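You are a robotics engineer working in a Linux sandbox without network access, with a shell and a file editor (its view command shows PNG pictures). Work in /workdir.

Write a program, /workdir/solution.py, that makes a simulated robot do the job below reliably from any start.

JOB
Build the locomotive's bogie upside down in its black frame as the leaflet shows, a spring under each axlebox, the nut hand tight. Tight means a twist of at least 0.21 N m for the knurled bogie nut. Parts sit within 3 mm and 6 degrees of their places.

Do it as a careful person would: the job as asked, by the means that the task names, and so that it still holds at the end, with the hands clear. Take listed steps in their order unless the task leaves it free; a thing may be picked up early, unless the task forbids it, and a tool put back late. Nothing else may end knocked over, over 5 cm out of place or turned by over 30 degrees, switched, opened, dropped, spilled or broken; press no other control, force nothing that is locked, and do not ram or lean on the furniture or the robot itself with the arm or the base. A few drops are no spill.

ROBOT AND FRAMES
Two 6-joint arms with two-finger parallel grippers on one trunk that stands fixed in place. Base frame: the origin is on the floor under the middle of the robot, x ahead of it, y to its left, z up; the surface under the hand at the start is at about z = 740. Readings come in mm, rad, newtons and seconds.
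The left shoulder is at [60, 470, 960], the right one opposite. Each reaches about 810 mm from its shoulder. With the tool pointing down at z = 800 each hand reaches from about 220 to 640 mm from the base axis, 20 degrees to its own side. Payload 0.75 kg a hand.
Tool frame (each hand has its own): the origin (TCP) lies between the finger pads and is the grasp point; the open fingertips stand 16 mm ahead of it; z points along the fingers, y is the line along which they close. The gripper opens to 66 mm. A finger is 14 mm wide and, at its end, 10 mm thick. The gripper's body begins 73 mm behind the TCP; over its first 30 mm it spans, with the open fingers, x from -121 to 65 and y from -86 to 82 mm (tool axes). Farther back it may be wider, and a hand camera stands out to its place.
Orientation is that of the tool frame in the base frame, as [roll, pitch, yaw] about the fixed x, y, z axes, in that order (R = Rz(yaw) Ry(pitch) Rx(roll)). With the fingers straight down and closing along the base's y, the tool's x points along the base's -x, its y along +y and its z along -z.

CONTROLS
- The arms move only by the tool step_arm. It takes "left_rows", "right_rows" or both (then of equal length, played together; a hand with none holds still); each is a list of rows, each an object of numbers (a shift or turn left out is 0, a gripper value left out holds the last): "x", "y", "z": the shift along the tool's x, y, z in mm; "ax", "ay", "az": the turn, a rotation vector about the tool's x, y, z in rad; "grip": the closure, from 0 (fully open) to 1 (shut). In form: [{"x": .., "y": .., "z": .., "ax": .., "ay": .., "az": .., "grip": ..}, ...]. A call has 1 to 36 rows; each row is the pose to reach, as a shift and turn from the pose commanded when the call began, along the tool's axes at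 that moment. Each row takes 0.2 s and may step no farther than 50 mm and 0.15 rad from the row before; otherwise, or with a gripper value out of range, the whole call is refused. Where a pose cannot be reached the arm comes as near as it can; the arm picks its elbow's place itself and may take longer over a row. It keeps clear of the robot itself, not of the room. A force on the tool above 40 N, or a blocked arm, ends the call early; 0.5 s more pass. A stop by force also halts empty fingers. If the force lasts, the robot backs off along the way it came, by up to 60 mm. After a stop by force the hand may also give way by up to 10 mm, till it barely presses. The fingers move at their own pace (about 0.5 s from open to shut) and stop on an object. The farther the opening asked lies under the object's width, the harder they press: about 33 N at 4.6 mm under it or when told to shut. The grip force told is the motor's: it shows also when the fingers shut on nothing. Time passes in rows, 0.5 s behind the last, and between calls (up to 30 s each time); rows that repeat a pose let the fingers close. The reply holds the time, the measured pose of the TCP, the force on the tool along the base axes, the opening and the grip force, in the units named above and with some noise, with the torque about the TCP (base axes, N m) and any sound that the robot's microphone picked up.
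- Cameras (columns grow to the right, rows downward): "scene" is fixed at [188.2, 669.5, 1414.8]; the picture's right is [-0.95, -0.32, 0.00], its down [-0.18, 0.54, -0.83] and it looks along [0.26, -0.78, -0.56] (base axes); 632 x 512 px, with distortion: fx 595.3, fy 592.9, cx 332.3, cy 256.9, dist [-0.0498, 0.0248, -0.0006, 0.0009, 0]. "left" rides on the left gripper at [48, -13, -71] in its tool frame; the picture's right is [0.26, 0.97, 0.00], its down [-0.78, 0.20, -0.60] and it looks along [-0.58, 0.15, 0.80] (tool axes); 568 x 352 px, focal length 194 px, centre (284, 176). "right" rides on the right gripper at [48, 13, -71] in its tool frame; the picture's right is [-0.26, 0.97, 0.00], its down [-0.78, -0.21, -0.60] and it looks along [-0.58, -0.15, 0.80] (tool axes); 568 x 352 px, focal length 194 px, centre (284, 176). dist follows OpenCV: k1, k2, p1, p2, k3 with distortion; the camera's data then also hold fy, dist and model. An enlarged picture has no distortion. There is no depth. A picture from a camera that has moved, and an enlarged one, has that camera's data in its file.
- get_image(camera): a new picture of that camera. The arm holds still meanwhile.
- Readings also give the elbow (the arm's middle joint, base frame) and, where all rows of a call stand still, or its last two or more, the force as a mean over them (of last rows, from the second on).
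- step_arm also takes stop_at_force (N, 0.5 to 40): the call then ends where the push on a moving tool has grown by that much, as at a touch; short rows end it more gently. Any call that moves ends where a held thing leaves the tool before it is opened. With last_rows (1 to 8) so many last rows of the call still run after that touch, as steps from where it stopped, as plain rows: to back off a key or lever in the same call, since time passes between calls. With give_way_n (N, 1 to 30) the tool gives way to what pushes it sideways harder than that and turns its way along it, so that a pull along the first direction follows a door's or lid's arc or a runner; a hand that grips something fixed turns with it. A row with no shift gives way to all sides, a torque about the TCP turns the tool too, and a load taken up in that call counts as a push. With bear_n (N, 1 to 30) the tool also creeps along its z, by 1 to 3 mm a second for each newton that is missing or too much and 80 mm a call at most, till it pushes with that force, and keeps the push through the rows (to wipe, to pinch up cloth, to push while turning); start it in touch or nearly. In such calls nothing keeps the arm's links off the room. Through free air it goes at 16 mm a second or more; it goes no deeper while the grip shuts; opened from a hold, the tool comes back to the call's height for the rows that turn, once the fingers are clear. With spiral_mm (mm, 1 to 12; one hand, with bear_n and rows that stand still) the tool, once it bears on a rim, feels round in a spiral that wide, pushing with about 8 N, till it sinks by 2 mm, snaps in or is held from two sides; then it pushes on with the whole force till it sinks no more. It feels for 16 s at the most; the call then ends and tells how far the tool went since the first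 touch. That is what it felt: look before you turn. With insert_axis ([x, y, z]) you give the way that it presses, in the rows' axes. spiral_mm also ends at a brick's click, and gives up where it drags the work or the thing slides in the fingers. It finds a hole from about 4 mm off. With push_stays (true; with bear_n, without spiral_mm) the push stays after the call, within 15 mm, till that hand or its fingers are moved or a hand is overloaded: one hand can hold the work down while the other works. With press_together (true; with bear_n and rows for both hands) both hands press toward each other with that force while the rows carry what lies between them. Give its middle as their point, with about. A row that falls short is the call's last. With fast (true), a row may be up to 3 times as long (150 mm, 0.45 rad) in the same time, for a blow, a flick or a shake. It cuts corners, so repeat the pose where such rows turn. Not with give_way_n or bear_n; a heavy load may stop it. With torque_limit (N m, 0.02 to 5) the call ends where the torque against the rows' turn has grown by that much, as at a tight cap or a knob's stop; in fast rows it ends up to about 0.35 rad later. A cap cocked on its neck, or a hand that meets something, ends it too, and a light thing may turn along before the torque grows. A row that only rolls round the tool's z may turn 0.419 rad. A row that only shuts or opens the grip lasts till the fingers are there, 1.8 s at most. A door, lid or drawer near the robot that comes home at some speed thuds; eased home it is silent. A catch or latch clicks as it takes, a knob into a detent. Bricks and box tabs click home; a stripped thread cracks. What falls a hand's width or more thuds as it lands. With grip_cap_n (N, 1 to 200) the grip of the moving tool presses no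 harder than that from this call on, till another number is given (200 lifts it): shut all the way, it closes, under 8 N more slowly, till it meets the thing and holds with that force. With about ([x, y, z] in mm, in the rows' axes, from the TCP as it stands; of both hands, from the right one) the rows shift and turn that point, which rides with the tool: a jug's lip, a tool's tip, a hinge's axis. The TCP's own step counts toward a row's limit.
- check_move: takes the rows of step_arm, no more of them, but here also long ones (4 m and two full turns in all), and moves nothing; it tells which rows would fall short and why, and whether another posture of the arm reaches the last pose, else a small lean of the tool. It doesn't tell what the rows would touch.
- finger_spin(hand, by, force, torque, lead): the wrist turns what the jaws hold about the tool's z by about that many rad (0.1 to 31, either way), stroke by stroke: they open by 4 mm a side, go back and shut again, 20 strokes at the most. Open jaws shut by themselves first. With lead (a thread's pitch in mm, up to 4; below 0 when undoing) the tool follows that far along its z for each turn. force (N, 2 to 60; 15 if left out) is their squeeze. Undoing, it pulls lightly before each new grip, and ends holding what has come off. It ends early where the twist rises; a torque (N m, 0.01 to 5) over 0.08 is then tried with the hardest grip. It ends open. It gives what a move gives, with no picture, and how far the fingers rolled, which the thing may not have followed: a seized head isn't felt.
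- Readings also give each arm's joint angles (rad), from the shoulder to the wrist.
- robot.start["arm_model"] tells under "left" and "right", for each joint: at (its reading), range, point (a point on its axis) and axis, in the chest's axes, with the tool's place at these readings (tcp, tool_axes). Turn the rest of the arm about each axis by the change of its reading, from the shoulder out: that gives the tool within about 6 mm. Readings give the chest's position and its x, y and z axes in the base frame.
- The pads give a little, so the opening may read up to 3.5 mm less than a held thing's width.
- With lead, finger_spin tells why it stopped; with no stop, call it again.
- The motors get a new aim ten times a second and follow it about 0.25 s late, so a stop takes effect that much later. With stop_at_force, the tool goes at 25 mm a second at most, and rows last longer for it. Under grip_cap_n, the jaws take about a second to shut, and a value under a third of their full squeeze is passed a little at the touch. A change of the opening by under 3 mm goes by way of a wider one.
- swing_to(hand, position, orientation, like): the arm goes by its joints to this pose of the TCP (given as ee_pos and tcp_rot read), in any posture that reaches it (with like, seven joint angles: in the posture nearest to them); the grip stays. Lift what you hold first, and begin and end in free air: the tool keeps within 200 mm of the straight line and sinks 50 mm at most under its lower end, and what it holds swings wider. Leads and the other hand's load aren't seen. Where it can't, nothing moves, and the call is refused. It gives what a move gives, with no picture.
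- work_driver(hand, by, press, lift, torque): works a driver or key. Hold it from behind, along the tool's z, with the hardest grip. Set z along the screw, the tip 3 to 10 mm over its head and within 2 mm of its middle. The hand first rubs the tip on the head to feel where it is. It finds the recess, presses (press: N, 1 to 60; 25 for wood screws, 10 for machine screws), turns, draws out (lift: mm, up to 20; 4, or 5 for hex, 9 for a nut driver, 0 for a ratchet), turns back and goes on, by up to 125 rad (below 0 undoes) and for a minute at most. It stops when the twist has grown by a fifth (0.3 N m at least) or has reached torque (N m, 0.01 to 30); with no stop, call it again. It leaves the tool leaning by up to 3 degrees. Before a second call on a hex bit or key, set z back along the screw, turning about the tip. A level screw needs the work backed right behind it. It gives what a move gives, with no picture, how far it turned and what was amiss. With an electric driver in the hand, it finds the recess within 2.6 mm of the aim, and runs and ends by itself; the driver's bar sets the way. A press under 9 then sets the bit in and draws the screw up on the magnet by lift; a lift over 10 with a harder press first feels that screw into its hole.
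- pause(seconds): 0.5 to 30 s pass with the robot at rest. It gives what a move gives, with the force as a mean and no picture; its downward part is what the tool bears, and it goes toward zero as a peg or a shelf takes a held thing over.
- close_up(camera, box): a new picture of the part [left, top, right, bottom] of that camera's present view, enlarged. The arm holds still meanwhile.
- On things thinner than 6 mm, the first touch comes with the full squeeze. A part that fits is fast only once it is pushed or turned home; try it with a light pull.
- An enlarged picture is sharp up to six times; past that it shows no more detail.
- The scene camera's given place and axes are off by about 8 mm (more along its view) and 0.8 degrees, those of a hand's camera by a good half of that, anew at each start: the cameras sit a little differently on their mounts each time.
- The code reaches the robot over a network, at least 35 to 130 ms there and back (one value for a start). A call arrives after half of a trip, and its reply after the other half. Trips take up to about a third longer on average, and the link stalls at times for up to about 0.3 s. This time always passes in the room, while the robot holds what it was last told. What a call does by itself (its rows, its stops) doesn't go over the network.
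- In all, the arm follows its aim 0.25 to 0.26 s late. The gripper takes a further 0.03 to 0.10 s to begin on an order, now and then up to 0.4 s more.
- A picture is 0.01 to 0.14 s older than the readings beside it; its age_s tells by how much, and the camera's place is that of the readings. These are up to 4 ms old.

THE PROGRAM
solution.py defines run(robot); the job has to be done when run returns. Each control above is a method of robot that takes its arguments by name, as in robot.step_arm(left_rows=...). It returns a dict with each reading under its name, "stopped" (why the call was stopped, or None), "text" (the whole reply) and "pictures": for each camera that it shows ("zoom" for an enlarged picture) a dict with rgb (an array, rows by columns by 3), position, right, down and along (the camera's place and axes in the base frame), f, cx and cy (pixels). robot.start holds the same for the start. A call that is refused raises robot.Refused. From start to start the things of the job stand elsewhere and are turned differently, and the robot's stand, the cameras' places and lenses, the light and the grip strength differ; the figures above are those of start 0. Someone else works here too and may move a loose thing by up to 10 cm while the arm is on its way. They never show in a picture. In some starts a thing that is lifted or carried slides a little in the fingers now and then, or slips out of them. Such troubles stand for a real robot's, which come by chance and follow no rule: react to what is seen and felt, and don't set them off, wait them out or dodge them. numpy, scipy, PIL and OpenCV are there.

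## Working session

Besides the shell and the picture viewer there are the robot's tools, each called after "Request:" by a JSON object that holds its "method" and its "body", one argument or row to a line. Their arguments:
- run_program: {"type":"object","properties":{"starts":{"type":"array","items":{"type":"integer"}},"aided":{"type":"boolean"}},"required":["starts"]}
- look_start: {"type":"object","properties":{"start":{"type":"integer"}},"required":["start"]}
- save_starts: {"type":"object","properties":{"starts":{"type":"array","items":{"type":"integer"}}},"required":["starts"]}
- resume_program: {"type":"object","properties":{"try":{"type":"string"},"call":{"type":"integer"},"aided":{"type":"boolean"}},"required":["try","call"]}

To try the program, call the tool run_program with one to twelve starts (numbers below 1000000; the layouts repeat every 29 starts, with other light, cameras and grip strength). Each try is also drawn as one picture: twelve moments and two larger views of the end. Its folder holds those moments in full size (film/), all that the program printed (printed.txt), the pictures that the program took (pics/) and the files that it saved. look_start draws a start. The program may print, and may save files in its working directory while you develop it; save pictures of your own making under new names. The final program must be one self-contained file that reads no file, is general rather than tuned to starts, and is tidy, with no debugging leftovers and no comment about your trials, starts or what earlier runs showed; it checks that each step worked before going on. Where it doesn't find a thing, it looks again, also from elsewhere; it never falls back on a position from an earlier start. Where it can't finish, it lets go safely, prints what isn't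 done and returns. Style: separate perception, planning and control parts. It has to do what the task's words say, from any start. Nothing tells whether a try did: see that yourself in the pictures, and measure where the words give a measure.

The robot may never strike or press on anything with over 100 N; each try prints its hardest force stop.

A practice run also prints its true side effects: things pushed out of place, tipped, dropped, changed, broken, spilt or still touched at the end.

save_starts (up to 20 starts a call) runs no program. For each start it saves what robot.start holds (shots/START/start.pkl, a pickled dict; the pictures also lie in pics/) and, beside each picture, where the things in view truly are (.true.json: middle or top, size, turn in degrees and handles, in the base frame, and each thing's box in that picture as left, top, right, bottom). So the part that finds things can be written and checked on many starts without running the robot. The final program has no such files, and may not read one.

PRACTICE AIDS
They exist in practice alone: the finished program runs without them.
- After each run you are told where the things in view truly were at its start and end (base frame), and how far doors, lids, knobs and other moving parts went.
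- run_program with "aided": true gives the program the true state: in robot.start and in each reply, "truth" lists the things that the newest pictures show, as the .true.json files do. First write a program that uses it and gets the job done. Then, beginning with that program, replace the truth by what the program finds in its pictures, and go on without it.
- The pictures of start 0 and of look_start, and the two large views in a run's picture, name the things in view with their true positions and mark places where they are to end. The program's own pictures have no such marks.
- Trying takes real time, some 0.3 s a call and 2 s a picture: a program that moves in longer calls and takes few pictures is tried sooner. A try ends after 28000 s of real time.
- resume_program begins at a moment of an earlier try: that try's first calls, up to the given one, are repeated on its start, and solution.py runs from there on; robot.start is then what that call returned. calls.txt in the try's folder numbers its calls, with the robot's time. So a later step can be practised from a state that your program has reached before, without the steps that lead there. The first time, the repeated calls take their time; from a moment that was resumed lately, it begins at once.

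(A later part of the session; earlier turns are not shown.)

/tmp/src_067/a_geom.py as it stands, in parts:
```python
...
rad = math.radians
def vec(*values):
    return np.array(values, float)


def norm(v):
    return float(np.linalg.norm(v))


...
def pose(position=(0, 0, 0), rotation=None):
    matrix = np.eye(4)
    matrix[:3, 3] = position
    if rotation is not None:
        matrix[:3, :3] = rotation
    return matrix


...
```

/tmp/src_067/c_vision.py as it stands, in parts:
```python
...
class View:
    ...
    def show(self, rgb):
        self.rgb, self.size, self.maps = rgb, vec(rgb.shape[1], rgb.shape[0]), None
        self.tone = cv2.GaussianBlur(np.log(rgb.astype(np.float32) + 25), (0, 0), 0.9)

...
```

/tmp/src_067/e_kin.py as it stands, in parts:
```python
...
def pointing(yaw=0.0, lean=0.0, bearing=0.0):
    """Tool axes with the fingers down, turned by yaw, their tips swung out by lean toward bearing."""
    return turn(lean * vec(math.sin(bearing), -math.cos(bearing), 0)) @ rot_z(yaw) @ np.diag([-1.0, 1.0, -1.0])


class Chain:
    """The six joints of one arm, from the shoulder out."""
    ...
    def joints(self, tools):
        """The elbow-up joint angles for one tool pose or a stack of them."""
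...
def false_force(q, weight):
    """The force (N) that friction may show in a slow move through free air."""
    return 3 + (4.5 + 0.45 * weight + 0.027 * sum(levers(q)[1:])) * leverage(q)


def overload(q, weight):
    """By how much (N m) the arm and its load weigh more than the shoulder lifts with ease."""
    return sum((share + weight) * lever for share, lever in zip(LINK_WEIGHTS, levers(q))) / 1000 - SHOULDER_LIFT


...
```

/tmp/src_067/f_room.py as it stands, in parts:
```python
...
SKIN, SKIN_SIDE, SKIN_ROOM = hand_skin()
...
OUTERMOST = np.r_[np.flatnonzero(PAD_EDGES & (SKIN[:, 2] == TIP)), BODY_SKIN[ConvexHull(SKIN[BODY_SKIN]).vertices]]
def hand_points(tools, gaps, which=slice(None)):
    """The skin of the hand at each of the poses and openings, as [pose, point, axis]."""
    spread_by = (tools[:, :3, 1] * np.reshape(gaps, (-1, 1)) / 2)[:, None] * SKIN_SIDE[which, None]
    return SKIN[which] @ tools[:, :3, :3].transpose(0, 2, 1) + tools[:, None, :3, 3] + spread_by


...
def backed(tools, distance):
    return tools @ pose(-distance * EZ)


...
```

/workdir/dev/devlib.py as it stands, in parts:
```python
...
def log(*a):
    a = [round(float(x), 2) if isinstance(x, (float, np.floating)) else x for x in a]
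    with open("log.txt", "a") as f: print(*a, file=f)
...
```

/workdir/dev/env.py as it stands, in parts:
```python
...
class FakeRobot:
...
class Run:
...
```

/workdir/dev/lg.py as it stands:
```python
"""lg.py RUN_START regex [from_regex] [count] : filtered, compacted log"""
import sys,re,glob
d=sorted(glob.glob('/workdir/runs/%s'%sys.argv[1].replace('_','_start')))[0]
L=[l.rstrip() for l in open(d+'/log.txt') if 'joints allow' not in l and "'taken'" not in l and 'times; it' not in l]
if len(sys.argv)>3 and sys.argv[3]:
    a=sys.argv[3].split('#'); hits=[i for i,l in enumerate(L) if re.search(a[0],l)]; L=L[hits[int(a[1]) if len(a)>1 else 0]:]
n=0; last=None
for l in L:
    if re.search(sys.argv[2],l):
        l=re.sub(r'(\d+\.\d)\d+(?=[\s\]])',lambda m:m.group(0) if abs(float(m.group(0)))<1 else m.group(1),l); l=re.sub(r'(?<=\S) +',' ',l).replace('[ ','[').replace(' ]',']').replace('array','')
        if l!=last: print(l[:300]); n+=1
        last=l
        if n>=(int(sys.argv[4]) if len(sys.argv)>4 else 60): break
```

```bash
cd /workdir; cat dev/t_plan.py | head -70; cat > /tmp/a.py <<'E'
exec(open('/workdir/dev/t_plan.py').read().split("if __name__")[0])
r=FakeRobot(0)
for k,v in r.start['arm_model']['left'].items(): print(k,np.round(np.array(v,dtype=object if 0 else float),2).tolist() if not isinstance(v,str) else v)
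ch=Chain(vec(60,470,960))
for lean in (0,20,30,40,45,50,53,57,60,65,70):
  out=[]
  for e in (0.52,0.42,0.3,0.2):
    best=0
    for R_ in range(500,820):
        tip=vec(60+R_,470,747)
        t=backed(pose(tip,pointing(0,rad(lean),0)),14)
        q=ch.joints(t)
        if q[2]>e and q[1]<1.17: best=R_; qq=q
    out.append('%d (q1 %.2f q4 %.2f ov %.2f ff %.0f)'%(best,qq[1],qq[4],overload(qq,0),false_force(qq,0)))
  hs=[]
  for yaw in (0,90,180):
    t=backed(pose(vec(700,470,747),pointing(rad(yaw),rad(lean),0)),14)
    p=hand_points(t[None],vec(20),OUTERMOST)[0]; hs.append('%.0f/%.0f'%((p[:,2]-740)[SKIN_SIDE[OUTERMOST]!=0].min(),(p[:,2]-740)[SKIN_SIDE[OUTERMOST]==0].min()))
  print(lean,out,hs)
E
python3 /tmp/a.py
```

```text
exec(open('/workdir/dev/env.py').read())
import time,sys,gzip
def topmap(S,part=None,half=170,k=1.0):
    c=part.middle if part else vec(470,0,0); n=int(2*half*k); im=np.full((n,n,3),200,np.uint8)
    px=lambda p: np.round(np.c_[(c[1]-p[:,1])*k+n/2,(c[0]-p[:,0])*k+n/2]).astype(np.int32)
    u,v=np.meshgrid(np.arange(n),np.arange(n)); G=np.dstack([c[0]-(v-n/2)/k,c[1]-(u-n/2)/k])
    im[~at(S.ground.open,G)]=(120,120,160); im[S.ground.beyond_board(G)<0]=(110,160,130)
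    for sh,pl in [(FIXTURES,S.ground.board)]+[p.body for p in S.parts]:
        for h in sh.hulls: cv2.fillConvexPoly(im,cv2.convexHull(px(apply(pl,h))),(255,0,0) if part and pl is part.pose else (60,60,60))
    return im
if __name__=='__main__':
  import os; SH=vec(*eval(os.environ.get('SHIFT','0,0')),0)
  for n in map(int,sys.argv[1:]):
    j=load_job('/workdir/dev/stock%d.pk'%n); S=j.stock; j.planner=Planner(S,j.left,j.right); j.search=lambda *a:None
    for p in S.parts: p.misses=0; p.pose=shifted(p.pose,SH)
    S.ground.board=shifted(S.ground.board,SH)
    out=[]; T0=time.time(); L=log; log=lambda *a:None; nm=0
    for si,seat in enumerate(seats_in_order()):
        if not any(p.kind is seat.kind for p in S.loose()): continue
        for k in range(12):
            t=time.time()
            try:
                m=j.choose(seat)
                if not m: raise Trouble()
            except Trouble as e:
                p=[p for p in S.loose() if p.kind is seat.kind][0]
                out.append('[%s %s %.0fs]'%(seat.kind.name,np.round(p.middle),time.time()-t))
                pickle.dump(None,open('/tmp/x','wb'))
                with gzip.open('/tmp/fail_%d_%d.pk'%(n,si),'wb',compresslevel=1) as f: j.search=None; _P(f).dump((j,seat,p)); j.search=lambda *a:None
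                p.seat=seat; S.move_frame(S.frame.pose); break
            m.goal=m.goal; ln=np.degrees(lean_of(np.array([m.pick,m.goal@m.grasp]))); nm+=1
            if m.cost>float(os.environ.get('SHOW',3.2)) or m.part.kind is not seat.kind or k>3: out.append('%s%s(%d,%d)%s c%.1f l%d/%d w%d;'%(m.arm.side[0].upper(),m.part.kind.name[:2],*m.start[:2,3],'' if m.seat else '>(%d,%d)'%tuple(m.goal[:2,3])+'S'*m.askew,m.cost,*ln,m.width))
            if m.part.kind in (FRAME,PARTS_BOARD): j.planner.dragged[m.part.kind]=j.planner.dragged[m.part.kind]+(m.goal-m.start)[:3,3]; S.relocate(m.part.kind,m.goal); continue
            if m.seat: m.part.seat=seat; S.move_frame(S.frame.pose); break
            m.part.pose=levelled(m.part.kind,m.goal); m.part.pose=raised(m.part.pose,-S.ground.float_of(*m.part.body))
        else: out.append('[LOOP]')
    print(n,'%.0fs'%(time.time()-T0),nm,'moves',' '.join(out),flush=True)
at [0.94, 0.47, 0.0, 1.22, 0.0, 1.47, 0.94]
range [[-3.05, 3.05], [-1.82, 1.22], [0.0, 0.0], [0.03, 3.11], [-3.05, 3.05], [-1.83, 2.2], [-3.05, 3.05]]
point [[60.0, 470.0, -48.0], [60.0, 470.0, 0.0], [60.0, 470.0, 0.0], [170.6, 317.3, 240.8], [287.1, 156.4, 217.6], [345.3, 75.9, 206.0], [344.1, 77.3, 101.3]]
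axis [[0.0, 0.0, -1.0], [0.81, 0.59, 0.0], [0.0, 0.0, 0.0], [0.81, 0.59, 0.0], [-0.58, 0.8, 0.12], [0.81, 0.59, -0.0], [0.01, -0.01, 1.0]]
slides [0.0, 0.0, 0.0, 0.0, 0.0, 0.0, 0.0]
tcp [343.0, 78.5, 6.3]
tool_axes [[-1.0, 0.0, 0.01], [0.0, 1.0, 0.01], [-0.01, 0.01, -1.0]]
0 ['593 (q1 1.17 q4 1.36 ov -1.17 ff 34)', '593 (q1 1.17 q4 1.36 ov -1.17 ff 34)', '593 (q1 1.17 q4 1.36 ov -1.17 ff 34)', '593 (q1 1.17 q4 1.36 ov -1.17 ff 34)'] ['5/93', '5/93', '5/93']
20 ['663 (q1 1.17 q4 0.97 ov -0.98 ff 35)', '663 (q1 1.17 q4 0.97 ov -0.98 ff 35)', '663 (q1 1.17 q4 0.97 ov -0.98 ff 35)', '663 (q1 1.17 q4 0.97 ov -0.98 ff 35)'] ['3/65', '-2/61', '3/66']
30 ['692 (q1 1.17 q4 0.74 ov -0.93 ff 33)', '692 (q1 1.17 q4 0.74 ov -0.93 ff 33)', '692 (q1 1.17 q4 0.74 ov -0.93 ff 33)', '692 (q1 1.17 q4 0.74 ov -0.93 ff 33)'] ['2/48', '-5/41', '2/39']
40 ['715 (q1 1.17 q4 0.49 ov -0.92 ff 31)', '715 (q1 1.17 q4 0.49 ov -0.92 ff 31)', '715 (q1 1.17 q4 0.49 ov -0.92 ff 31)', '715 (q1 1.17 q4 0.49 ov -0.92 ff 31)'] ['1/30', '-7/20', '1/11']
45 ['724 (q1 1.17 q4 0.36 ov -0.92 ff 30)', '724 (q1 1.17 q4 0.36 ov -0.92 ff 30)', '724 (q1 1.17 q4 0.36 ov -0.92 ff 30)', '724 (q1 1.17 q4 0.36 ov -0.92 ff 30)'] ['1/20', '-9/10', '1/-3']
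50 ['730 (q1 1.17 q4 0.22 ov -0.96 ff 28)', '730 (q1 1.17 q4 0.22 ov -0.96 ff 28)', '730 (q1 1.17 q4 0.22 ov -0.96 ff 28)', '730 (q1 1.17 q4 0.22 ov -0.96 ff 28)'] ['0/11', '-10/-1', '0/-17']
53 ['732 (q1 1.17 q4 0.14 ov -0.99 ff 27)', '732 (q1 1.17 q4 0.14 ov -0.99 ff 27)', '732 (q1 1.17 q4 0.14 ov -0.99 ff 27)', '732 (q1 1.17 q4 0.14 ov -0.99 ff 27)'] ['0/5', '-10/-7', '0/-25']
57 ['733 (q1 1.17 q4 0.02 ov -1.05 ff 26)', '733 (q1 1.17 q4 0.02 ov -1.05 ff 26)', '733 (q1 1.17 q4 0.02 ov -1.05 ff 26)', '733 (q1 1.17 q4 0.02 ov -1.05 ff 26)'] ['0/-2', '-11/-16', '0/-36']
60 ['733 (q1 1.17 q4 0.07 ov -1.09 ff 25)', '733 (q1 1.17 q4 0.07 ov -1.09 ff 25)', '733 (q1 1.17 q4 0.07 ov -1.09 ff 25)', '733 (q1 1.17 q4 0.07 ov -1.09 ff 25)'] ['-0/-8', '-11/-22', '-0/-44']
65 ['729 (q1 1.17 q4 0.23 ov -1.20 ff 24)', '729 (q1 1.17 q4 0.23 ov -1.20 ff 24)', '729 (q1 1.17 q4 0.23 ov -1.20 ff 24)', '729 (q1 1.17 q4 0.23 ov -1.20 ff 24)'] ['-0/-17', '-12/-32', '-0/-57']
70 ['722 (q1 1.17 q4 0.39 ov -1.33 ff 22)', '722 (q1 1.17 q4 0.39 ov -1.33 ff 22)', '722 (q1 1.17 q4 0.39 ov -1.33 ff 22)', '722 (q1 1.17 q4 0.39 ov -1.33 ff 22)'] ['-0/-27', '-12/-42', '-0/-70']
```

```bash
cd /workdir; sed -n 140,272p src/g_arm.py; cat > /tmp/a.py <<'E'
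import glob,re,numpy as np
for d in sorted(glob.glob('/workdir/runs/0[4-6]*')):
    try: L=open(d+'/log.txt').read().split('\n')
    except: continue
    for i,l in enumerate(L):
        if l.startswith('LOST'):
            prev=[x for x in L[max(0,i-12):i] if x.startswith('  sight') or x.startswith('TROUBLE') or 'SEATED' in x]
            if not prev or not prev[-1].startswith('  sight'): continue
            p=np.array(re.findall(r'-?\d+\.\d*',l)[:3],float); name=l[5:l.index('[')].strip()
            for m in L[i:i+200]:
                if m.startswith('PLAN') or m.startswith('DEAD'): break
                if m.startswith('stock'):
                    qs=[np.array(re.findall(r'-?\d+\.\d*',x)[:3],float) for x in re.findall(r"\('%s', array\(\[([^\]]*)\]"%name,m)]
                    if qs:
                        q=qs[-1]; r=min(np.hypot(q[0]-60,q[1]-s) for s in (470,-470)); r0=min(np.hypot(p[0]-60,p[1]-s) for s in (470,-470))
                        print(d[-11:],name,p[:2].round(),q.round(),'moved %.0f reach %.0f -> %.0f'%(np.linalg.norm(q[:2]-p[:2]),r0,r))
                    break
E
python3 /tmp/a.py
```

```text
    def turn_joints(self, turns, speed):
        """Turn each joint by so much from where it stands."""
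        start = self.read + self.trim + self.offsets
        self.follow([self.chain.tool(q) for q in np.linspace(start, start + turns, 13)[1:]], speed, trust=0)

    def creep(self, shift, trust=0.45):
        """Shift the tool by a few millimetres with three joints only, so that the others stay stuck."""
        rates = self.chain.rates(self.read)
        choices = [([0, 2, 4], 1), ([0, 2, 3], 1)] if self.overloaded else [([0, 1, 4], 1), ([0, 1, 3], 1), ([0, 1, 2], 0.3)]
        used = max(choices, key=lambda choice: abs(np.linalg.det(rates[:, choice[0]])) * choice[1])[0]
        rates, step = rates[:, used], np.zeros(6)
        step[used] = np.linalg.solve(rates.T @ rates + 100 * np.eye(3), rates.T @ shift)
        count = max(2, math.ceil(norm(shift) / GENTLE / ROW_TIME))
        self.drive([self.read + step * k / count for k in range(1, count + 1)], trust)

    def ease(self, point, aside=0.7, above=0.9, stride=4.0, rounds=10):
        """Creep to the point, to within so much aside and above, or till something bars the way down.

        Tells how far above the point the tool has ended.
        """
        stalls = 0
        for _ in range(rounds):
            start, sag = self.tool[:3, 3], self.sag.copy()
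            way = point - start
            if norm(way[:2]) < aside and -2 * above < -way[2] < above or stalls == 2:
                break
            way[2] = np.clip(way[2], -stride, stride) if not -2 * above < -way[2] < above else 0
            self.creep(way)
            barred = way[2] < -0.8 and start[2] - self.tool[2, 3] < -0.25 * way[2]
            stalls = stalls + 1 if barred else 0
            if barred and way[2] < -2:
                self.sag = sag
            log("    ease", way, point - self.tool[:3, 3], self.reply[self.side + "_force"], stalls)  # DEV
        return self.tool[2, 3] - point[2]

    def heave(self, height):
        """Creep straight up, pulling the harder the longer the tool stays down."""
        goal, aim = self.tool[:3, 3] + height * EZ, self.chain.joints(self.aim)
        self.heading[1:3] = -0.6 if self.overloaded else -1, -1
        aim[1:3] = (self.read + self.lead(self.read))[1:3]
        self.play_rows([self.chain.tool(aim)] * 2)
        for _ in range(10):
            way = goal - self.tool[:3, 3]
            if way[2] < 2:
                return
            self.creep(np.clip(way, -5, 5), trust=0.9)
            log("    heave", goal - self.tool[:3, 3], self.reply[self.side + "_force"])  # DEV
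        raise Trouble("the part does not come up")

    def pull(self, shift):
        """Draw what the fingers hold along the table, the harder the farther it stays behind; returns the way made."""
        start, asked = self.tool, shift.copy()
        with contextlib.suppress(Stopped):
            for _ in range(5):
                self.go_straight(shifted(start, asked), GENTLE / 2, trust=0)
                short = shift - (self.tool - start)[:3, 3] * (1, 1, 0)
                log("    pull", asked, short, self.reply[self.side + "_force"], self.gap)  # DEV
                if norm(short) < 4:
                    break
                asked += short * min(0.9, 14 / norm(short))
        self.relax()
        return (self.tool - start)[:3, 3] * (1, 1, 0)

    def shove(self, direction, distance):
        """Push ever harder along the direction, till the tool has gone so far."""
        start = self.tool[:3, 3]
        for _ in range(10):
            if (self.tool[:3, 3] - start) @ direction < distance:
                self.play_rows([shifted(self.aim, 2 * direction)])
                log("  SHOVED", (self.tool[:3, 3] - start) @ direction, self.tool[:3, 3] - start, self.reply[self.side + "_force"])  # DEV
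        self.relax()

    def relax(self):
        """Stop pressing on anything."""
        self.heading[:] = 0
        self.play_rows(line(self.aim, self.chain.tool(self.read + self.lead(self.read)), 10))

    def roll(self, angle, step=0.4, **options):
        """Turn the last joint alone."""
        count = 1 + int(abs(angle) / step)
        self.play_rows([self.aim @ pose(rotation=rot_z(angle * k / count)) for k in range(1, count + 1)], **options)

    def unflip(self):
        """Rise, and swing the wrist back into its usual posture."""
        with contextlib.suppress(Stopped):
            self.play_rows(line(self.aim, raised(self.aim, max(TABLE + 220 - self.aim[2, 3], 0)), 20))
        tool = self.chain.within_reach(pose(self.tool[:3, 3], pointing(self.chain.bearing(self.tool[:3, 3]))))
        try:
            self.take(self.robot.swing_to(hand=self.side, position=tool[:3, 3].tolist(), like=self.robot.start[self.side + "_joint angles"],
                                          orientation=Rotation.from_matrix(tool[:3, :3]).as_euler("xyz").tolist()))
        except self.robot.Refused as refusal:
            raise Stopped(f"a swing was refused: {refusal}") from None
        self.aim = self.chain.tool(self.read) if self.reply["stopped"] else tool

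    def open_to(self, gap):
        self.play_rows([self.aim] * 2, grip=np.clip(1 - gap / OPENING, 0, 1))

    # ---- looking ----

    def camera_at(self, tool):
        return tool @ self.mount

    def facing(self, target, axes, distance, pixel=CLEAR_PIXEL):
        """The tool pose with these axes whose camera has the target at that pixel and distance."""
        ray = unit(vec(pixel[0] - self.lens["cx"], pixel[1] - self.lens["cy"], self.lens["f"]))
        return pose(target - axes @ apply(self.mount, distance * ray), axes)

    def look(self, around=None, magnification=6.0):
        """A picture; if points are given, enlarged to hold them, by magnification at the most."""
        if around is None:
            picture = self.robot.get_image(camera=self.side)["pictures"][self.side]
        else:
            local = apply(inverse(self.camera_at(self.tool)), np.atleast_2d(around))
            pixels = vec(self.lens["cx"], self.lens["cy"]) + self.lens["f"] * local[:, :2] / np.maximum(local[:, 2:], 20)
            pixels = np.clip(pixels, 0, self.picture_size)
            half = self.picture_size / 2 * np.clip((np.ptp(pixels, axis=0) / self.picture_size).max(), 1 / magnification, 1)
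            middle = np.clip((pixels.min(0) + pixels.max(0)) / 2, half, self.picture_size - half)
            box = [float(v) for v in np.r_[middle - half, middle + half]]
            picture = self.robot.close_up(camera=self.side, box=box)["pictures"]["zoom"]
        shown = self.chain.joints(camera_pose(picture) @ inverse(self.nominal_mount))
        self.trim = shown - self.read
        view = View(picture, None)
        view.joints, view.gap, view.side = shown, self.gap, self.side
        self.orient(view)
        keep_view(view, picture)  # DEV
        return view

    def orient(self, view):
        """Give the view its camera's pose and the fingers that screen it, by the present calibration."""
        view.tool = self.chain.tool(view.joints + self.offsets)
        view.camera = self.camera_at(view.tool)
        view.screens = [(fingers(round(view.gap)), view.tool, 0.8)]
/043_start0 spring [373.  15.] [428.  27. 757.] moved 56 reach 552 -> 576
/043_start7 spring [597. 166.] [603. 107. 757.] moved 59 reach 617 -> 653
/048_start0 spring [368.  15.] [448.   8. 757.] moved 80 reach 549 -> 603
/048_start2 spring [416. -15.] [413.  60. 757.] moved 76 reach 577 -> 541
/050_start3 axlebox [412.  30.] [383. 120. 761.] moved 95 reach 563 -> 476
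/050_start5 axlebox [399. -17.] [379. -86. 761.] moved 72 reach 566 -> 499
051_start11 spring [375.  39.] [448.  53. 757.] moved 74 reach 534 -> 569
051_start12 spring [ 512. -383.] [ 516. -392.  747.] moved 9 reach 460 -> 463
/051_start4 spring [368.  18.] [427.  55. 757.] moved 69 reach 546 -> 554
/051_start8 axlebox [331. -45.] [325. -74. 751.] moved 29 reach 504 -> 476
/052_start0 spring [ 613. -296.] [ 617. -290.  774.] moved 7 reach 580 -> 585
/052_start0 spring [ 617. -290.] [ 605. -325.  804.] moved 36 reach 585 -> 564
/052_start0 spring [ 602. -324.] [ 585. -336.  829.] moved 21 reach 561 -> 542
/052_start0 spring [ 585. -336.] [ 548. -293.  747.] moved 56 reach 542 -> 519
/052_start0 spring [ 548. -293.] [ 548. -293.  747.] moved 1 reach 520 -> 519
052_start10 spring [ 415. -169.] [ 401. -256.  747.] moved 88 reach 465 -> 403
052_start14 spring [642.  84.] [642.  84. 746.] moved 1 reach 698 -> 698
052_start14 spring [645.  84.] [645.  83. 746.] moved 1 reach 701 -> 701
052_start14 spring [647.  83.] [647.  83. 746.] moved 1 reach 703 -> 703
053_start16 spring [442.  79.] [418. 162. 757.] moved 86 reach 546 -> 472
053_start16 spring [400. -96.] [393. -86. 757.] moved 12 reach 506 -> 508
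053_start18 spring [415. -15.] [414. -77. 757.] moved 61 reach 577 -> 529
054_start20 axlebox [432. -32.] [457.  27. 759.] moved 64 reach 575 -> 595
054_start21 spring [ 464. -208.] [ 530. -224.  747.] moved 68 reach 482 -> 531
054_start26 spring [384.  16.] [412.  77. 757.] moved 66 reach 558 -> 528
054_start28 axlebox [ 363. -118.] [ 393. -109.  761.] moved 31 reach 465 -> 491
055_start46 spring [323. 194.] [376. 221. 746.] moved 59 reach 382 -> 402
055_start49 wheel set [ 514. -395.] [ 515. -393.  779.] moved 2 reach 460 -> 461
055_start51 wheel set [587.   1.] [578.  -4. 785.] moved 10 reach 705 -> 697
062_start59 axlebox [398.  60.] [467.  49. 761.] moved 69 reach 531 -> 586
062_start60 spring [348.  -9.] [327.  13. 747.] moved 30 reach 543 -> 529
062_start63 spring [ 277. -271.] [ 356. -296.  747.] moved 83 reach 295 -> 343
063_start68 spring [329.  95.] [335. 159. 747.] moved 64 reach 461 -> 415
063_start71 axlebox [472.  49.] [533.  34. 761.] moved 62 reach 589 -> 643
063_start72 spring [417. -16.] [459.  49. 757.] moved 78 reach 577 -> 580
063_start73 spring [479. 119.] [513. 162. 757.] moved 54 reach 547 -> 548
063_start74 spring [400. -15.] [441.  21. 757.] moved 55 reach 568 -> 589
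063_start77 spring [333. 236.] [403. 250. 747.] moved 71 reach 359 -> 408
064_start72 spring [417. -15.] [425.  86. 756.] moved 102 reach 578 -> 530
064_start78 nut [ 415. -118.] [392. -90. 759.] moved 36 reach 499 -> 504
064_start82 wheel set [586. 167.] [587. 171. 784.] moved 4 reach 608 -> 606
064_start84 spring [385.  16.] [402.  74. 757.] moved 61 reach 558 -> 523
067_start87 spring [283.  70.] [274.  98. 746.] moved 29 reach 458 -> 429
067_start90 spring [584.  85.] [648.  14. 747.] moved 96 reach 650 -> 744
067_start93 spring [382.  22.] [409.  84. 757.] moved 67 reach 552 -> 520
067_start93 wheel set [542. 179.] [539. 187. 779.] moved 9 reach 563 -> 556
067_start94 axlebox [401.  -1.] [472.  44. 761.] moved 84 reach 580 -> 592
067_start95 spring [399. -15.] [439.  28. 757.] moved 59 reach 567 -> 582
```

```bash
cd /workdir; for n in 87 88 89 92 93 94 95 96; do echo "== $n $(grep -c '^PLAN' runs/067_start$n/log.txt) plans; $(grep FINISHED runs/067_start$n/log.txt)"; python3 dev/lg.py 067_$n 'TROUBLE|rows.*STOP|LOST|UNSEATED|BARRED|DRAGGED|LEAVE|PRESSED|LEVELLED|UNDO|DEAD|grip [-0-9.]+ 0\.[0-9] ' | grep -v "right [0-9]* STOP.* 2[5-7]\.[0-9]$" | cut -c1-110 | tr '\n' ';' ; echo; done
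```

```text
== 87 21 plans; FINISHED t 1338.2 cpu 134.9
LOST spring [282.9 70.2 745.8];  BARRED 4.81;  LEVELLED [-1.0 -0.43 3.7] [-6.0 1.4 -0.16] [-12.5, -3.7, -0.6];
== 88 24 plans; FINISHED t 1563.2 cpu 196.9
  BARRED 26.01;  BARRED 10.88;  BARRED 18.87;  BARRED 12.52;
== 89 21 plans; FINISHED t 1390.8 cpu 153.6
  BARRED 6.08;      rows 633 right 27 STOP [558.4 3.3 864.4] 12.8;
== 92 15 plans; FINISHED t 1075.5 cpu 103.9
  LEVELLED [-1.3 0.53 2.7] [1.3 5.6 0.3] [-11.1, -1.6, -1.1];
== 93 22 plans; FINISHED t 1276.5 cpu 125.0
  grip -0.87 0.2 11.7 [-0.05 -0.14 -0.38 0. 0.15 0.14];LOST spring [382.5 22.0 757.0];LOST wheel set [541.5 178.7 780.1];  LEVELLED [-0.74 -1.1 5.4] [6.0 1.0 0.59] [8.4, 5.9, -12.0];  BARRED 25.56;
== 94 28 plans; FINISHED t 1607.1 cpu 193.6
  DRAGGED parts board [-15. 0. 0.] [-20.2 -5.6 0.];LOST axlebox [401.4 -1.3 761.];  BARRED 29.22;  BARRED 15.09;  BARRED 13.13;
== 95 21 plans; FINISHED t 1340.4 cpu 125.9
LOST spring [398.6 -15.0 757.];
== 96 20 plans; FINISHED t 2110.2 cpu 220.5
  BARRED 4.62;  LEVELLED [-0.89 0.83 6.9] [6.1 -0.08 0.16] [14.5, 1.5, -10.1];      rows 620 right 36 STOP [575.1 -410.9 853.7] 0.0;TROUBLE the keep plate has left the fingers;LOST keep plate [574.9 -406.5 837.3];DEAD END keep plate;  BARRED 11.81;
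```

```bash
cd /workdir; python3 dev/lg.py 067_96 'PLAN|TROUBLE|LOST|DEAD|grip|sight|held|stock|ASTRAY|STOP|hoist|SEATED|BARRED|down' 'PLAN keep' 50 | cut -c1-230; sed -n 125,220p src/f_room.py
```

```text
PLAN keep plate right seat [578.4 -97.1 764.0] [576.5 -407.0 797.5] cost 3.9 lean [29.9 29.6] 44.0 58.0 53.0 [0. 0. 10.5] t 984.9 cpu 118.2
  sight 0.72 True [577.0 -96.2 764.2] [-1.4 0.92 0.18]
  grip 0.29 43.8 44.0 [-0.34 0.07 0.11 0.15 -0.7 0.25]
  hoist [587.4 -95.8 837.9] [0.48 1.1 0.57 0.48 1.2 -1.2] 0.35 [-10.6, -6.1, -5.7]
  hoist [482.0 -149.9 850.4] [0.48 1.1 0.57 0.47 1.8 -1.9] -0.3 [18.3, 8.6, -5.6]
  hoist [497.4 -142.5 943.0] [0.48 0.95 0.52 0.47 1.8 -1.9] -0.47 [25.6, 12.2, -1.7]
  hoist [484.5 -146.1 865.4] [0.48 0.98 0.75 0.47 1.7 -1.9] -0.51 [3.0, 1.7, 0.5]
  hoist [498.0 -138.7 954.5] [0.48 0.83 0.71 0.47 1.7 -1.9] -0.73 [3.1, 1.8, -9.6]
  hoist [482.0 -146.2 874.6] [0.48 0.85 0.94 0.47 1.5 -1.9] -0.84 [-1.7, -1.1, 0.3]
  held 0.75 551 [3.6 0.12 5.9 -0.03 -1.3 0.29]
  !! 620 step_arm stopped in row 36 (right hand): the held thing left the tool; the commanded {}
      rows 620 right 36 STOP [575.1 -410.9 853.7] 0.0
TROUBLE the keep plate has left the fingers
LOST keep plate [574.9 -406.5 837.3]
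  ASTRAY keep plate [153, 155, 157] 0.27 [57.8 8.0 83.4] 30.53
  ASTRAY keep plate [167, 169, 171] 0.32 [46.8 44.9 88.7] 12.0
  ASTRAY keep plate [191, 193, 195] 0.28 [-50.4 8.5 69.7] 23.09
  ASTRAY keep plate [229, 231, 233] 0.32 [63.3 41.1 81.2] 26.21
stock [('washer', ([439.23, -91.63, 760.]), 0.89), ('nut', ([478.9 , 31.81, 759.0]), 0.89)] ['keep plate']
  ASTRAY keep plate [285, 287, 289] 0.25 [16.8 -46.1 61.9] 42.71
stock [('washer', ([439.23, -91.63, 760.]), 0.89), ('nut', ([478.9 , 31.81, 759.0]), 0.89)] ['keep plate']
DEAD END keep plate
  ASTRAY keep plate [341, 343, 345] 0.33 [51.6 -7.0 85.3] 16.05
stock [('washer', ([439.23, -91.63, 760.]), 0.89), ('nut', ([478.9 , 31.81, 759.0]), 0.89)] ['keep plate']
DEAD END keep plate
  ASTRAY keep plate [397, 399, 401] 0.75 [59.8 0.83 59.9] 4.58
stock [('washer', ([439.23, -91.63, 760.]), 0.89), ('nut', ([478.9 , 31.81, 759.0]), 0.89), ('keep plate', ([636.93, -404.23, 798.6]), 0.75)] []
PLAN keep plate right table [636.9 -404.2 798.6] [464. -240. 744.8] cost 3.7 lean [4.5 0.] 12.0 20.0 21.0 [-45. 30. 12.2] t 1749.5 cpu 200.1
  sight 0.86 False [635.8 -404.5 800.2] [-1.1 -0.33 1.5]
  grip -0.95 11.6 12.0 [0.77 0.04 -1.2 -0.23 0.23 -0.42]
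  held 0.75 328 [0.14 0.04 5.7 2.8 5.0 0.03]
PLAN keep plate right seat [463.5 -240.0 744.] [577.1 -406.4 795.4] cost 0.98 lean [0. 0.71] 44.0 58.0 53.0 [0. 0. 13.] t 1786.3 cpu 201.7
  sight 0.78 True [463.7 -239.7 744.1] [0.2 0.33 0.17]
  grip -0.22 43.7 44.0 [-0.65 0.14 -0.22 -0.29 0.04 0.13]
  held 0.7 526 [0.57 0.2 -0.32 -0.06 -0.76 0.05]
  held 0.74 527 [0.18 -0.06 -0.36 0.42 0.5 0.17]
  down 1.1
  SEATED keep plate 0.84 668 [0.35 0.82 0.6 -0.19 -0.11 0.29]
PLAN washer right seat [439.2 -91.6 760.] [576.6 -407.6 807.9] cost 0.83 lean [0.01 0.41] 22.6 36.6 31.6 [0. 0. 13.6] t 1841.2 cpu 208.3
  sight 0.85 True [438.9 -92.2 760.0] [-0.3 -0.56 0.02]
  grip 0.48 21.3 22.6 [-0.11 0.01 0.86 -0.03 -0.23 0.24]
  held 0.79 154 [0.56 0.01 -1.1 -0.79 1.0 -0.]
  held 0.76 154 [0.1 0.05 -0.17 0.06 0.33 -0.01]
  down 4.15
  SEATED washer 0.77 186 [-0.57 -0.33 0.25 -0.77 -0.73 -0.]
PLAN nut right table [478.9 31.8 759.0] [496. -112. 759.] cost 1.0 lean [22.5 22.5] 27.8 41.8 36.8 [1.1 -0. 12.7] t 1891.2 cpu 212.8
  sight 0.84 True [477.8 31.1 759.0] [-1.0 -0.62 0.02]
  grip -1.2 26.9 27.8 [-0. 0.34 -1.0 0.26 -0.66 0.05]
  held 0.79 222 [-0.13 -0.05 0.37 -0.02 0.13 0.01]
PLAN nut right seat [497.2 -111.2 759.] [576.6 -406.1 822.8] cost 0.21 lean [0. 0.2] 27.8 41.8 36.8 [0. 0. 11.] t 1923.1 cpu 214.2
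    def tops(self):
        """A map of the bodies' heights (zero where there is none)."""
        tops = np.zeros(GRID.shape[:2], np.float32)
        hulls = [apply(place, hull) for shape, place in self.bodies for hull in shape.hulls]
        for hull in sorted(hulls, key=lambda hull: hull[:, 2].max()):
            cells = ((hull[:, 1::-1] - GRID_LOW[::-1]) / CELL).round().astype(np.int32)
            cv2.fillConvexPoly(tops, cv2.convexHull(cells), float(hull[:, 2].max()))
        return tops

    def skyline(self):
        """A map of the height above which no body is near."""
        return cv2.dilate(self.tops, np.ones((round(2 * FAR / CELL) + 1,) * 2)) + FAR

    def ceiling(self):
        """A map of the least height to travel at."""
        tops = np.maximum(np.maximum(self.tops, self.ground.canopy), TABLE + 28).astype(np.float32)
        return cv2.dilate(tops, disc(self.TRAVEL_MARGIN / CELL)) + self.TRAVEL_MARGIN

    def free(self):
        """A map of the distance to the nearest thing or edge."""
        bare = (self.ground.room > 0) & (self.tops == 0) & (np.abs(self.ground.beyond_board(GRID)) > CELL)
        return cv2.distanceTransform(bare.astype(np.uint8), cv2.DIST_L2, 3) * CELL

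    def inland(self):
        """A map of the distance from the table's near edge."""
        return np.cumsum(np.maximum.accumulate(self.ground.open, 0), 0) * CELL

    def lack(self, tools, gap, load=None, floor=0.0):
        """By how much each pose is too low to travel at."""
        points = hand_points(tools, gap)
        if load:
            points = np.concatenate([points, load.points @ tools[:, :3, :3].transpose(0, 2, 1) + tools[:, None, :3, 3]], 1)
        return (np.maximum(at(self.ceiling, points), np.reshape(floor, (-1, 1))) - points[..., 2]).max(1)

    def drop_risk(self, tools, load):
        """How easily the load would get off the table, if it fell from each pose."""
        rolls_off = (load.kind is WHEEL_SET) * (1 - (tools[:, 0, :3] @ load.pose[:3, 2]) ** 2)
        return np.exp((50 - at(self.inland, (tools @ load.pose)[:, :3, 3])) / (40 + 200 * rolls_off))

    def rolled(self, chain, way, load):
        """The way with the hand rolled after its start and back before its end, so that the load is safest on it."""
        def variant(first, last):
            before, after = (np.arange(0, roll, math.copysign(0.08, roll)) for roll in (first, last))
            poses = np.concatenate([way[:1].repeat(len(before), 0), way, way[-1:].repeat(len(after), 0)])
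            return poses @ np.array([pose(rotation=rot_z(roll)) for roll in np.r_[before, np.linspace(first, last, len(way)), after[::-1]]])

        def cost(tools):
            steps = np.linalg.norm(np.diff(tools[:, :2, 3], axis=0), axis=1)
            return (self.drop_risk(tools[1:], load) + 0.05) @ (steps + 3) + 1000 * (np.abs(chain.joints(tools)[:, 5]) > JOINT_HIGH[5]).sum()

        return min(itertools.starmap(variant, itertools.product(0.3 * np.arange(-5, 6), repeat=2)), key=cost)

    def route(self, chain, start, goal, gap, load=None, higher=0.0):
        """Poses from the start up, over all that stands in the way or may have been put there, and down to the goal."""
        way = np.array([start] + chain.sweep(start, goal))
        if load and load.kind is WHEEL_SET:
            way = self.rolled(chain, way, load)
        along = np.cumsum(np.r_[0, np.linalg.norm(np.diff(way[:, :2, 3], axis=0), axis=1)])
        lifted, floor = way, (self.TRAVEL_FLOOR + higher) * (np.minimum(along, along[-1] - along) > 30)
        for _ in range(2):
            least = lifted[:, 2, 3] + self.lack(lifted, gap, load, floor)
            heights = (least - self.TRAVEL_SLOPE * np.abs(along[:, None] - along)).max(1)
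            heights = np.maximum(heights, lifted[:, 2, 3])
            lifted = np.array([chain.within_reach(tool) for tool in raised(way, heights - way[:, 2, 3])])
        return line(start, lifted[0]) + list(lifted[1:]) + line(lifted[-1], goal)

    def hoisting(self, chain, start, gap, load):
        """The joints' turns, stage by stage, that bring in a load which is too heavy for the shoulder where it is.

        The elbow lifts it and the wrist tucks it under the forearm, while the waist keeps it over the table; only then
        do the shoulder and the elbow fold, by turns. If these two worked against each other, that would read as a blow.
        """
        first, options = chain.joints(start), []
        most_lift = max(first[2] - CRANK - 0.22, 0)
        for lift in np.unique(np.minimum(np.arange(0, 0.6, 0.08), most_lift)):
            wrists = [backed(chain.tool(q), HAND)[:3, 3] for q in (first, first - lift * np.eye(6)[2])]
            lifted = chain.joints(shifted(start, wrists[1] - wrists[0]))
            for waist, swivel, bend, roll in itertools.product((1, 0.7, 0.4, 0.1), (0, -0.5, 0.5, -0.9, 0.9), (1.0, 1.5, 1.85, 2.12),
                                                               (0, -0.7, 0.7, -1.4, 1.4)):
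                tucked = np.r_[waist * lifted[0], lifted[1:3], swivel, max(bend, lifted[4]), np.clip(lifted[5] + roll, -2.8, 2.8)]
                cost = 10 * max(overload(tucked, load.kind.weight), 0) + leverage(tucked) + np.abs(tucked - lifted) @ self.TUCKING_COST
                options.append((cost, lifted, tucked))
        least = np.inf
        for cost, lifted, tucked in sorted(options, key=lambda option: option[0]):
            if cost < least:
                tools = np.array([chain.tool(q) for q in np.linspace(lifted, tucked, 17)])
                cost += 5 * self.drop_risk(tools, load).mean()
                cost += max(self.lack(tools, gap, load, TABLE + 60).max(), 0) ** 2 / 30 if cost < least else 0
                if cost < least:
                    least, stages = cost, [lifted - first, tucked - lifted]
        return stages + 2 * [vec(0, -0.165, -0.03, 0, 0, 0), vec(0, 0.015, 0.235, 0, -0.15, 0)]
```

View /workdir/runs/067_start96/film.png

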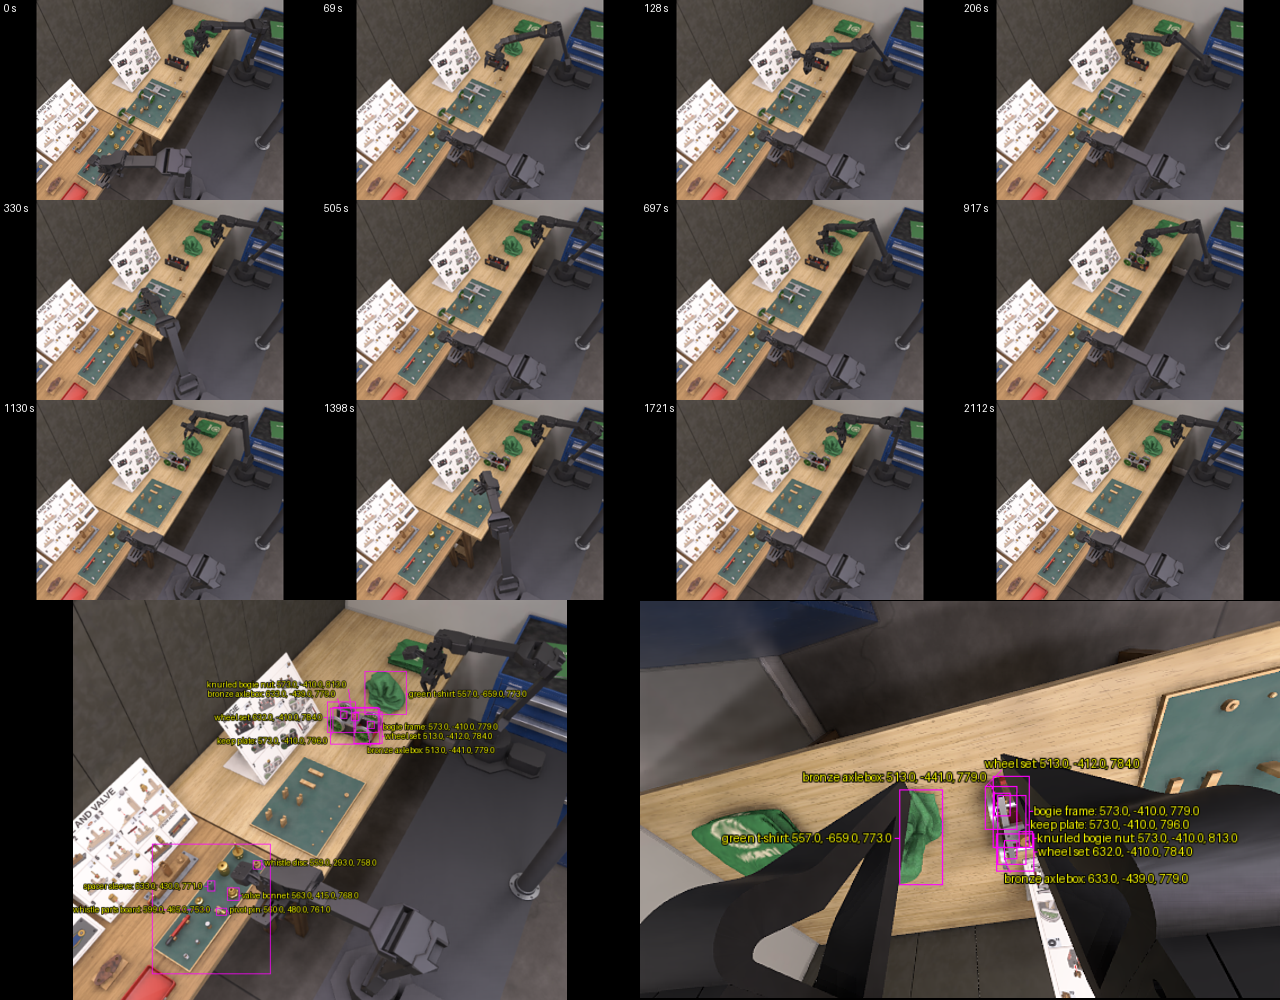

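```bash
cd /workdir; cat src/d_stray.py; ls runs/067_start96/*.pk | tr '\n' ' '; cat > /tmp/a.py <<'E'
exec(open('/workdir/dev/t_plan.py').read().split("if __name__")[0])
R=Run('067_96'); R.show([153,155,157,167,169,171,397,399,401],3,480,None,False)
E
python3 /tmp/a.py; ls dev
```

```text
# ======================================================================================
# Perception: a part that has fallen onto the bogie
# ======================================================================================

OVER_BOGIE = np.stack(np.meshgrid(np.arange(-111, 112, 3), np.arange(-69, 70, 3), np.arange(3, 100, 3)), -1).reshape(-1, 3)
SLANTS = np.array([turn(hinge) @ EZ for angle in range(0, 91, 15) for hinge in circle(rad(angle), 1 + round(23 * math.sin(rad(angle))))])
TUMBLED = spread(8, 0.25)
FOUND_ASTRAY = {SPRING: 0.5, AXLEBOX: 0.48, WHEEL_SET: 0.38, KEEP_PLATE: 0.45, WASHER: 0.56, NUT: 0.52}


def wires(view, point):
    """How much each pixel stands out as a bright wire, at the point's distance."""
    blue = view.tone[..., 2]
    return np.minimum(blue - cv2.morphologyEx(blue, cv2.MORPH_OPEN, disc(max(2, 1.1 * view.scale_at(point)))), 0.5)


def coil_pattern(view, place, half):
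    """The wire of a spring at the pose, as a picture of so many pixels each way about its middle."""
    angles = np.linspace(-2.25, 2.25, 91) * WHOLE
    coil = apply(place, np.c_[5.2 * np.cos(angles), 5.2 * np.sin(angles), COIL_PITCH * angles / WHOLE])
    pixels = (16 * (view.project(coil) - view.project(place[:3, 3]) + half)).round().astype(np.int32)
    nearness = (coil - place[:3, 3]) @ unit(view.eye - place[:3, 3])
    pattern, stretches = np.zeros((2 * half + 1,) * 2, np.float32), np.stack([pixels[:-1], pixels[1:]], 1)
    for shade, least in ((0.35, -99), (0.7, -2), (1.0, 2)):
        cv2.polylines(pattern, list(stretches[nearness[1:] > least]), False, shade, 1, cv2.LINE_8, 4)
    return cv2.GaussianBlur(pattern, (0, 0), 0.35 * view.scale_at(place[:3, 3]))


def fit_coil(views, spot, axes, reach, known=()):
    """The pose of a spring within reach (x, y, z) of the spot, and along one of the axes, whose wire the views show best.

    The known bodies are what else may glint.
    """
    points = spot + np.stack(np.meshgrid(*[np.arange(-r, r + 0.1, 0.6) for r in reach]), -1).reshape(-1, 1, 3)
    merits = np.zeros((len(axes), len(points)), np.float32)
    for view in views:
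        view = view.cut(spot, max(reach) + 16, 0.3)
        half, shown = round(11 * view.scale_at(spot)), wires(view, spot) * ~silhouettes(view, known)
        shown = np.pad(shown, half) + 0.02 * (np.indices(np.add(shown.shape, 2 * half)).sum(0) % 2).astype(np.float32)
        u, v = np.clip(view.project(points[:, 0]).round().astype(int), 0, np.subtract(view.size, 1).astype(int)).T
        for merit, axis in zip(merits, axes):
            patterns = (coil_pattern(view, pose(spot, swing(EZ, axis) @ rot_z(phase)), half) for phase in np.arange(6) * WHOLE / 6)
            merit += np.max([cv2.matchTemplate(shown, pattern, cv2.TM_CCOEFF_NORMED) for pattern in patterns], 0)[v, u] / len(views)
    axis, point = np.unravel_index(merits.argmax(), merits.shape)
    return Fit(pose(points[point, 0], swing(EZ, axes[axis])), 1.3 * float(merits.max()), 0)


def attitudes(kind):
    """The ways in which a part may have come to lie on other things."""
    tilts = [np.eye(3)] + [turn(axis) for axis in circle(rad(24), 6)]
    if kind is WASHER:
        tilts += [turn(axis) for angle in (46, 68, 90) for axis in circle(rad(angle), 16)]
    rests, step = (kind.rests[:1], rad(9)) if kind in LARGE else (kind.rests, rad(15))
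    return [tilt @ kind.lying(up, yaw) for up, span in rests for yaw in np.arange(0, max(span, 0.01), step) for tilt in tilts]


class Hunt:
    """Looks for a part of the kind on the bogie, in views of it from several sides."""

    def __init__(self, kind, views, stock):
        self.kind, self.views, self.stock, self.room = kind, views, stock, stock.room()
        self.bodies = self.room.bodies
        self.alike = [part.body for part in stock.parts if part.kind.material == kind.material]
        self.glinting = [part.body for part in stock.parts if part.kind is not FRAME] + [(RIM, stock.ground.board)]

    def cue(self, view):
        """How much each pixel's surroundings suggest the part: by their colour, or by edges that nothing explains."""
        kind, size = self.kind, 0.42 * self.kind.shape.radius * view.scale_at(self.stock.frame.middle + 40 * EZ)
        mask = self.stock.ground.pixels_of(kind.material, view) & ~silhouettes(view, own_fingers(view), 3)
        if kind is SPRING:
            pixels = np.indices(mask.shape)[::-1].transpose(1, 2, 0)
            mask = (wires(view, self.stock.frame.middle + 20 * EZ) > 0.15) & (at(self.stock.ground.clutter, view.on_level(pixels, TABLE)) == 0)
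            mask = 1.5 * (mask & ~silhouettes(view, self.glinting + own_fingers(view), 2))
        elif kind is WASHER:
            view = copy.copy(view)
            view.maps = None
            discount(view, self.bodies)
            mask = closed(mask, 3) * np.max(view.maps, 0)[EDGE_MAP_RIM:-EDGE_MAP_RIM, EDGE_MAP_RIM:-EDGE_MAP_RIM]
        else:
            mask &= ~silhouettes(view, self.alike, 2)
        return np.pad(cv2.GaussianBlur(mask.astype(np.float32), (0, 0), size)[1:-1, 1:-1], 1)

    def spots(self):
        """The places on or beside the bogie that the views suggest, as far as they show them."""
        frame, ground = self.stock.frame, self.stock.ground
        if self.kind in LARGE:
            return [frame.middle + 55 * EZ]
        points, spots = apply(frame.pose, OVER_BOGIE), []
        gaps = np.minimum(self.room.distances(points), points[:, 2] - ground.level(points))
        points, merit = points[(gaps > 1.5) & (gaps < FAR) & at(ground.open, points)], 0
        for view in self.views:
            cue = map_coordinates(self.cue(view), view.project(points).T[::-1], order=1)
            sights = points[:, None] + unit(view.eye - points)[:, None] * np.arange(3, 90, 3)[:, None]
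            shown = view.sees(points, 5) & (sights[..., 2] > at(self.room.tops, sights)).all(1)
            merit = merit + np.minimum(2.5 * cue, 1) + 0.3 * cue - shown * np.maximum(0.6 - 4 * cue, 0)
        while len(spots) < 3 and merit.max() > 0.7:
            spots.append(points[merit.argmax()])
            log("  cue", apply(inverse(frame.pose), spots[-1]), merit.max())  # DEV
            merit[np.linalg.norm((points - spots[-1]) * (1, 1, 0.4), axis=1) < 1.3 * self.kind.shape.radius] = 0
        return spots

    def fits_near(self, spot):
        """Fits to all the views that start from the best guesses of each."""
        shape, small = self.kind.shape, self.kind in SMALL
        reach = 0.5 * shape.radius + 3 if small else 70
        coarse, fine = ([view.cut(spot, shape.radius + reach + 15, shape.radius / cells) for view in self.views] for cells in (36, 64))
        for view in coarse:
            discount(view, self.bodies)
        for view in coarse:
            for guess in best_slides(shape, [pose(spot, axes) for axes in attitudes(self.kind)], view, reach, 3):
                place = fit_edges(shape, guess.pose, [view], spread((8, 8, 3), 0.25), (4, 3)).pose
                ray = unit(place[:3, 3] - view.eye) @ place[:3, :3]
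                changes = np.array([pose(shift * ray) for shift in np.linspace(-1, 1, 41) * (14 if small else 35)])
                place = place @ changes[sum(edge_support(shape, place, other, changes) for other in coarse).argmax()]
                place = fit_edges(shape, place, coarse, TUMBLED, (4, 3, 2)).pose
                yield self.judged(fit_edges(shape, place, [view.screened(self.bodies) for view in fine], TUMBLED, (4, 3, 2, 2)), fine)

    def judged(self, fit, views):
        """The fit, with a score that also counts how much of the part shows, and in what colour."""
        shape, whole, coloured = self.kind.shape, 0, []
        for view in views:
            whole += len(shape.outline(apply(inverse(fit.pose), view.eye))[0])
            inside = silhouettes(view, [(shape, fit.pose)])
            coloured.append((self.stock.ground.pixels_of(self.kind.material, view) & inside).sum() / (inside.sum() + 1))
        sunk = -self.room.distances(apply(fit.pose, 0.7 * shape.vertices)).min()
        fit.parts = fit.score, fit.count / whole, max(coloured), sunk  # DEV
        fit.score *= min(1.0, fit.count / (0.5 * whole)) * min(1.0, max(coloured) / (0.2 if self.kind is WHEEL_SET else 0.5))
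        fit.score -= 0.05 * max(sunk - 1.5, 0)
        return fit

    def best_near(self, spot):
        if self.kind is SPRING:
            return fit_coil(self.views, spot, SLANTS, (7, 7, 10), self.glinting)
        spots = [spot] if self.kind in SMALL else [spot - 15 * EZ, spot + 20 * EZ]
        return max((fit for spot in spots for fit in self.fits_near(spot)), key=lambda fit: fit.score)
runs/067_start96/job_0085.pk runs/067_start96/job_0124.pk runs/067_start96/job_0177.pk runs/067_start96/job_0205.pk runs/067_start96/job_0254.pk runs/067_start96/job_0284.pk runs/067_start96/job_0322.pk runs/067_start96/job_0380.pk runs/067_start96/job_0435.pk runs/067_start96/job_0482.pk runs/067_start96/job_0591.pk runs/067_start96/job_0620trouble.pk runs/067_start96/job_0638hunt.pk runs/067_start96/job_0662hunt.pk runs/067_start96/job_0704hunt.pk runs/067_start96/job_0768hunt.pk runs/067_start96/job_0857hunt.pk runs/067_start96/job_0946hunt.pk runs/067_start96/job_1036hunt.pk runs/067_start96/job_1096.pk runs/067_start96/job_1135.pk runs/067_start96/job_1202nut.pk addstock.py
build.py
cal8.pkl
devlib.py
dv.py
e_body.py
e_cal.py
e_fine.py
e_id.py
e_id2.py
e_id3.py
e_id4.py
e_lift.py
e_nut.py
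e_nut2.py
e_spring.py
e_survey.py
e_tip.py
env.py
exp_base.py
kin.py
lags.py
lg.py
m_frame.py
m_parts.py
plot.py
restock.py
sheet.py
stock0.pk
stock1.pk
stock10.pk
stock11.pk
stock12.pk
stock13.pk
stock14.pk
stock15.pk
stock16.pk
stock17.pk
stock18.pk
stock19.pk
stock2.pk
stock20.pk
stock21.pk
stock22.pk
stock23.pk
stock24.pk
stock25.pk
stock26.pk
stock27.pk
stock28.pk
stock3.pk
stock4.pk
stock5.pk
stock6.pk
stock7.pk
stock8.pk
stock9.pk
sub.py
t_fine.py
t_frame.py
t_ground.py
t_held.py
t_hoist.py
t_plan.py
t_wheel.py
truth.py
x_chaos.py
x_hoist.py
x_hub.py
```

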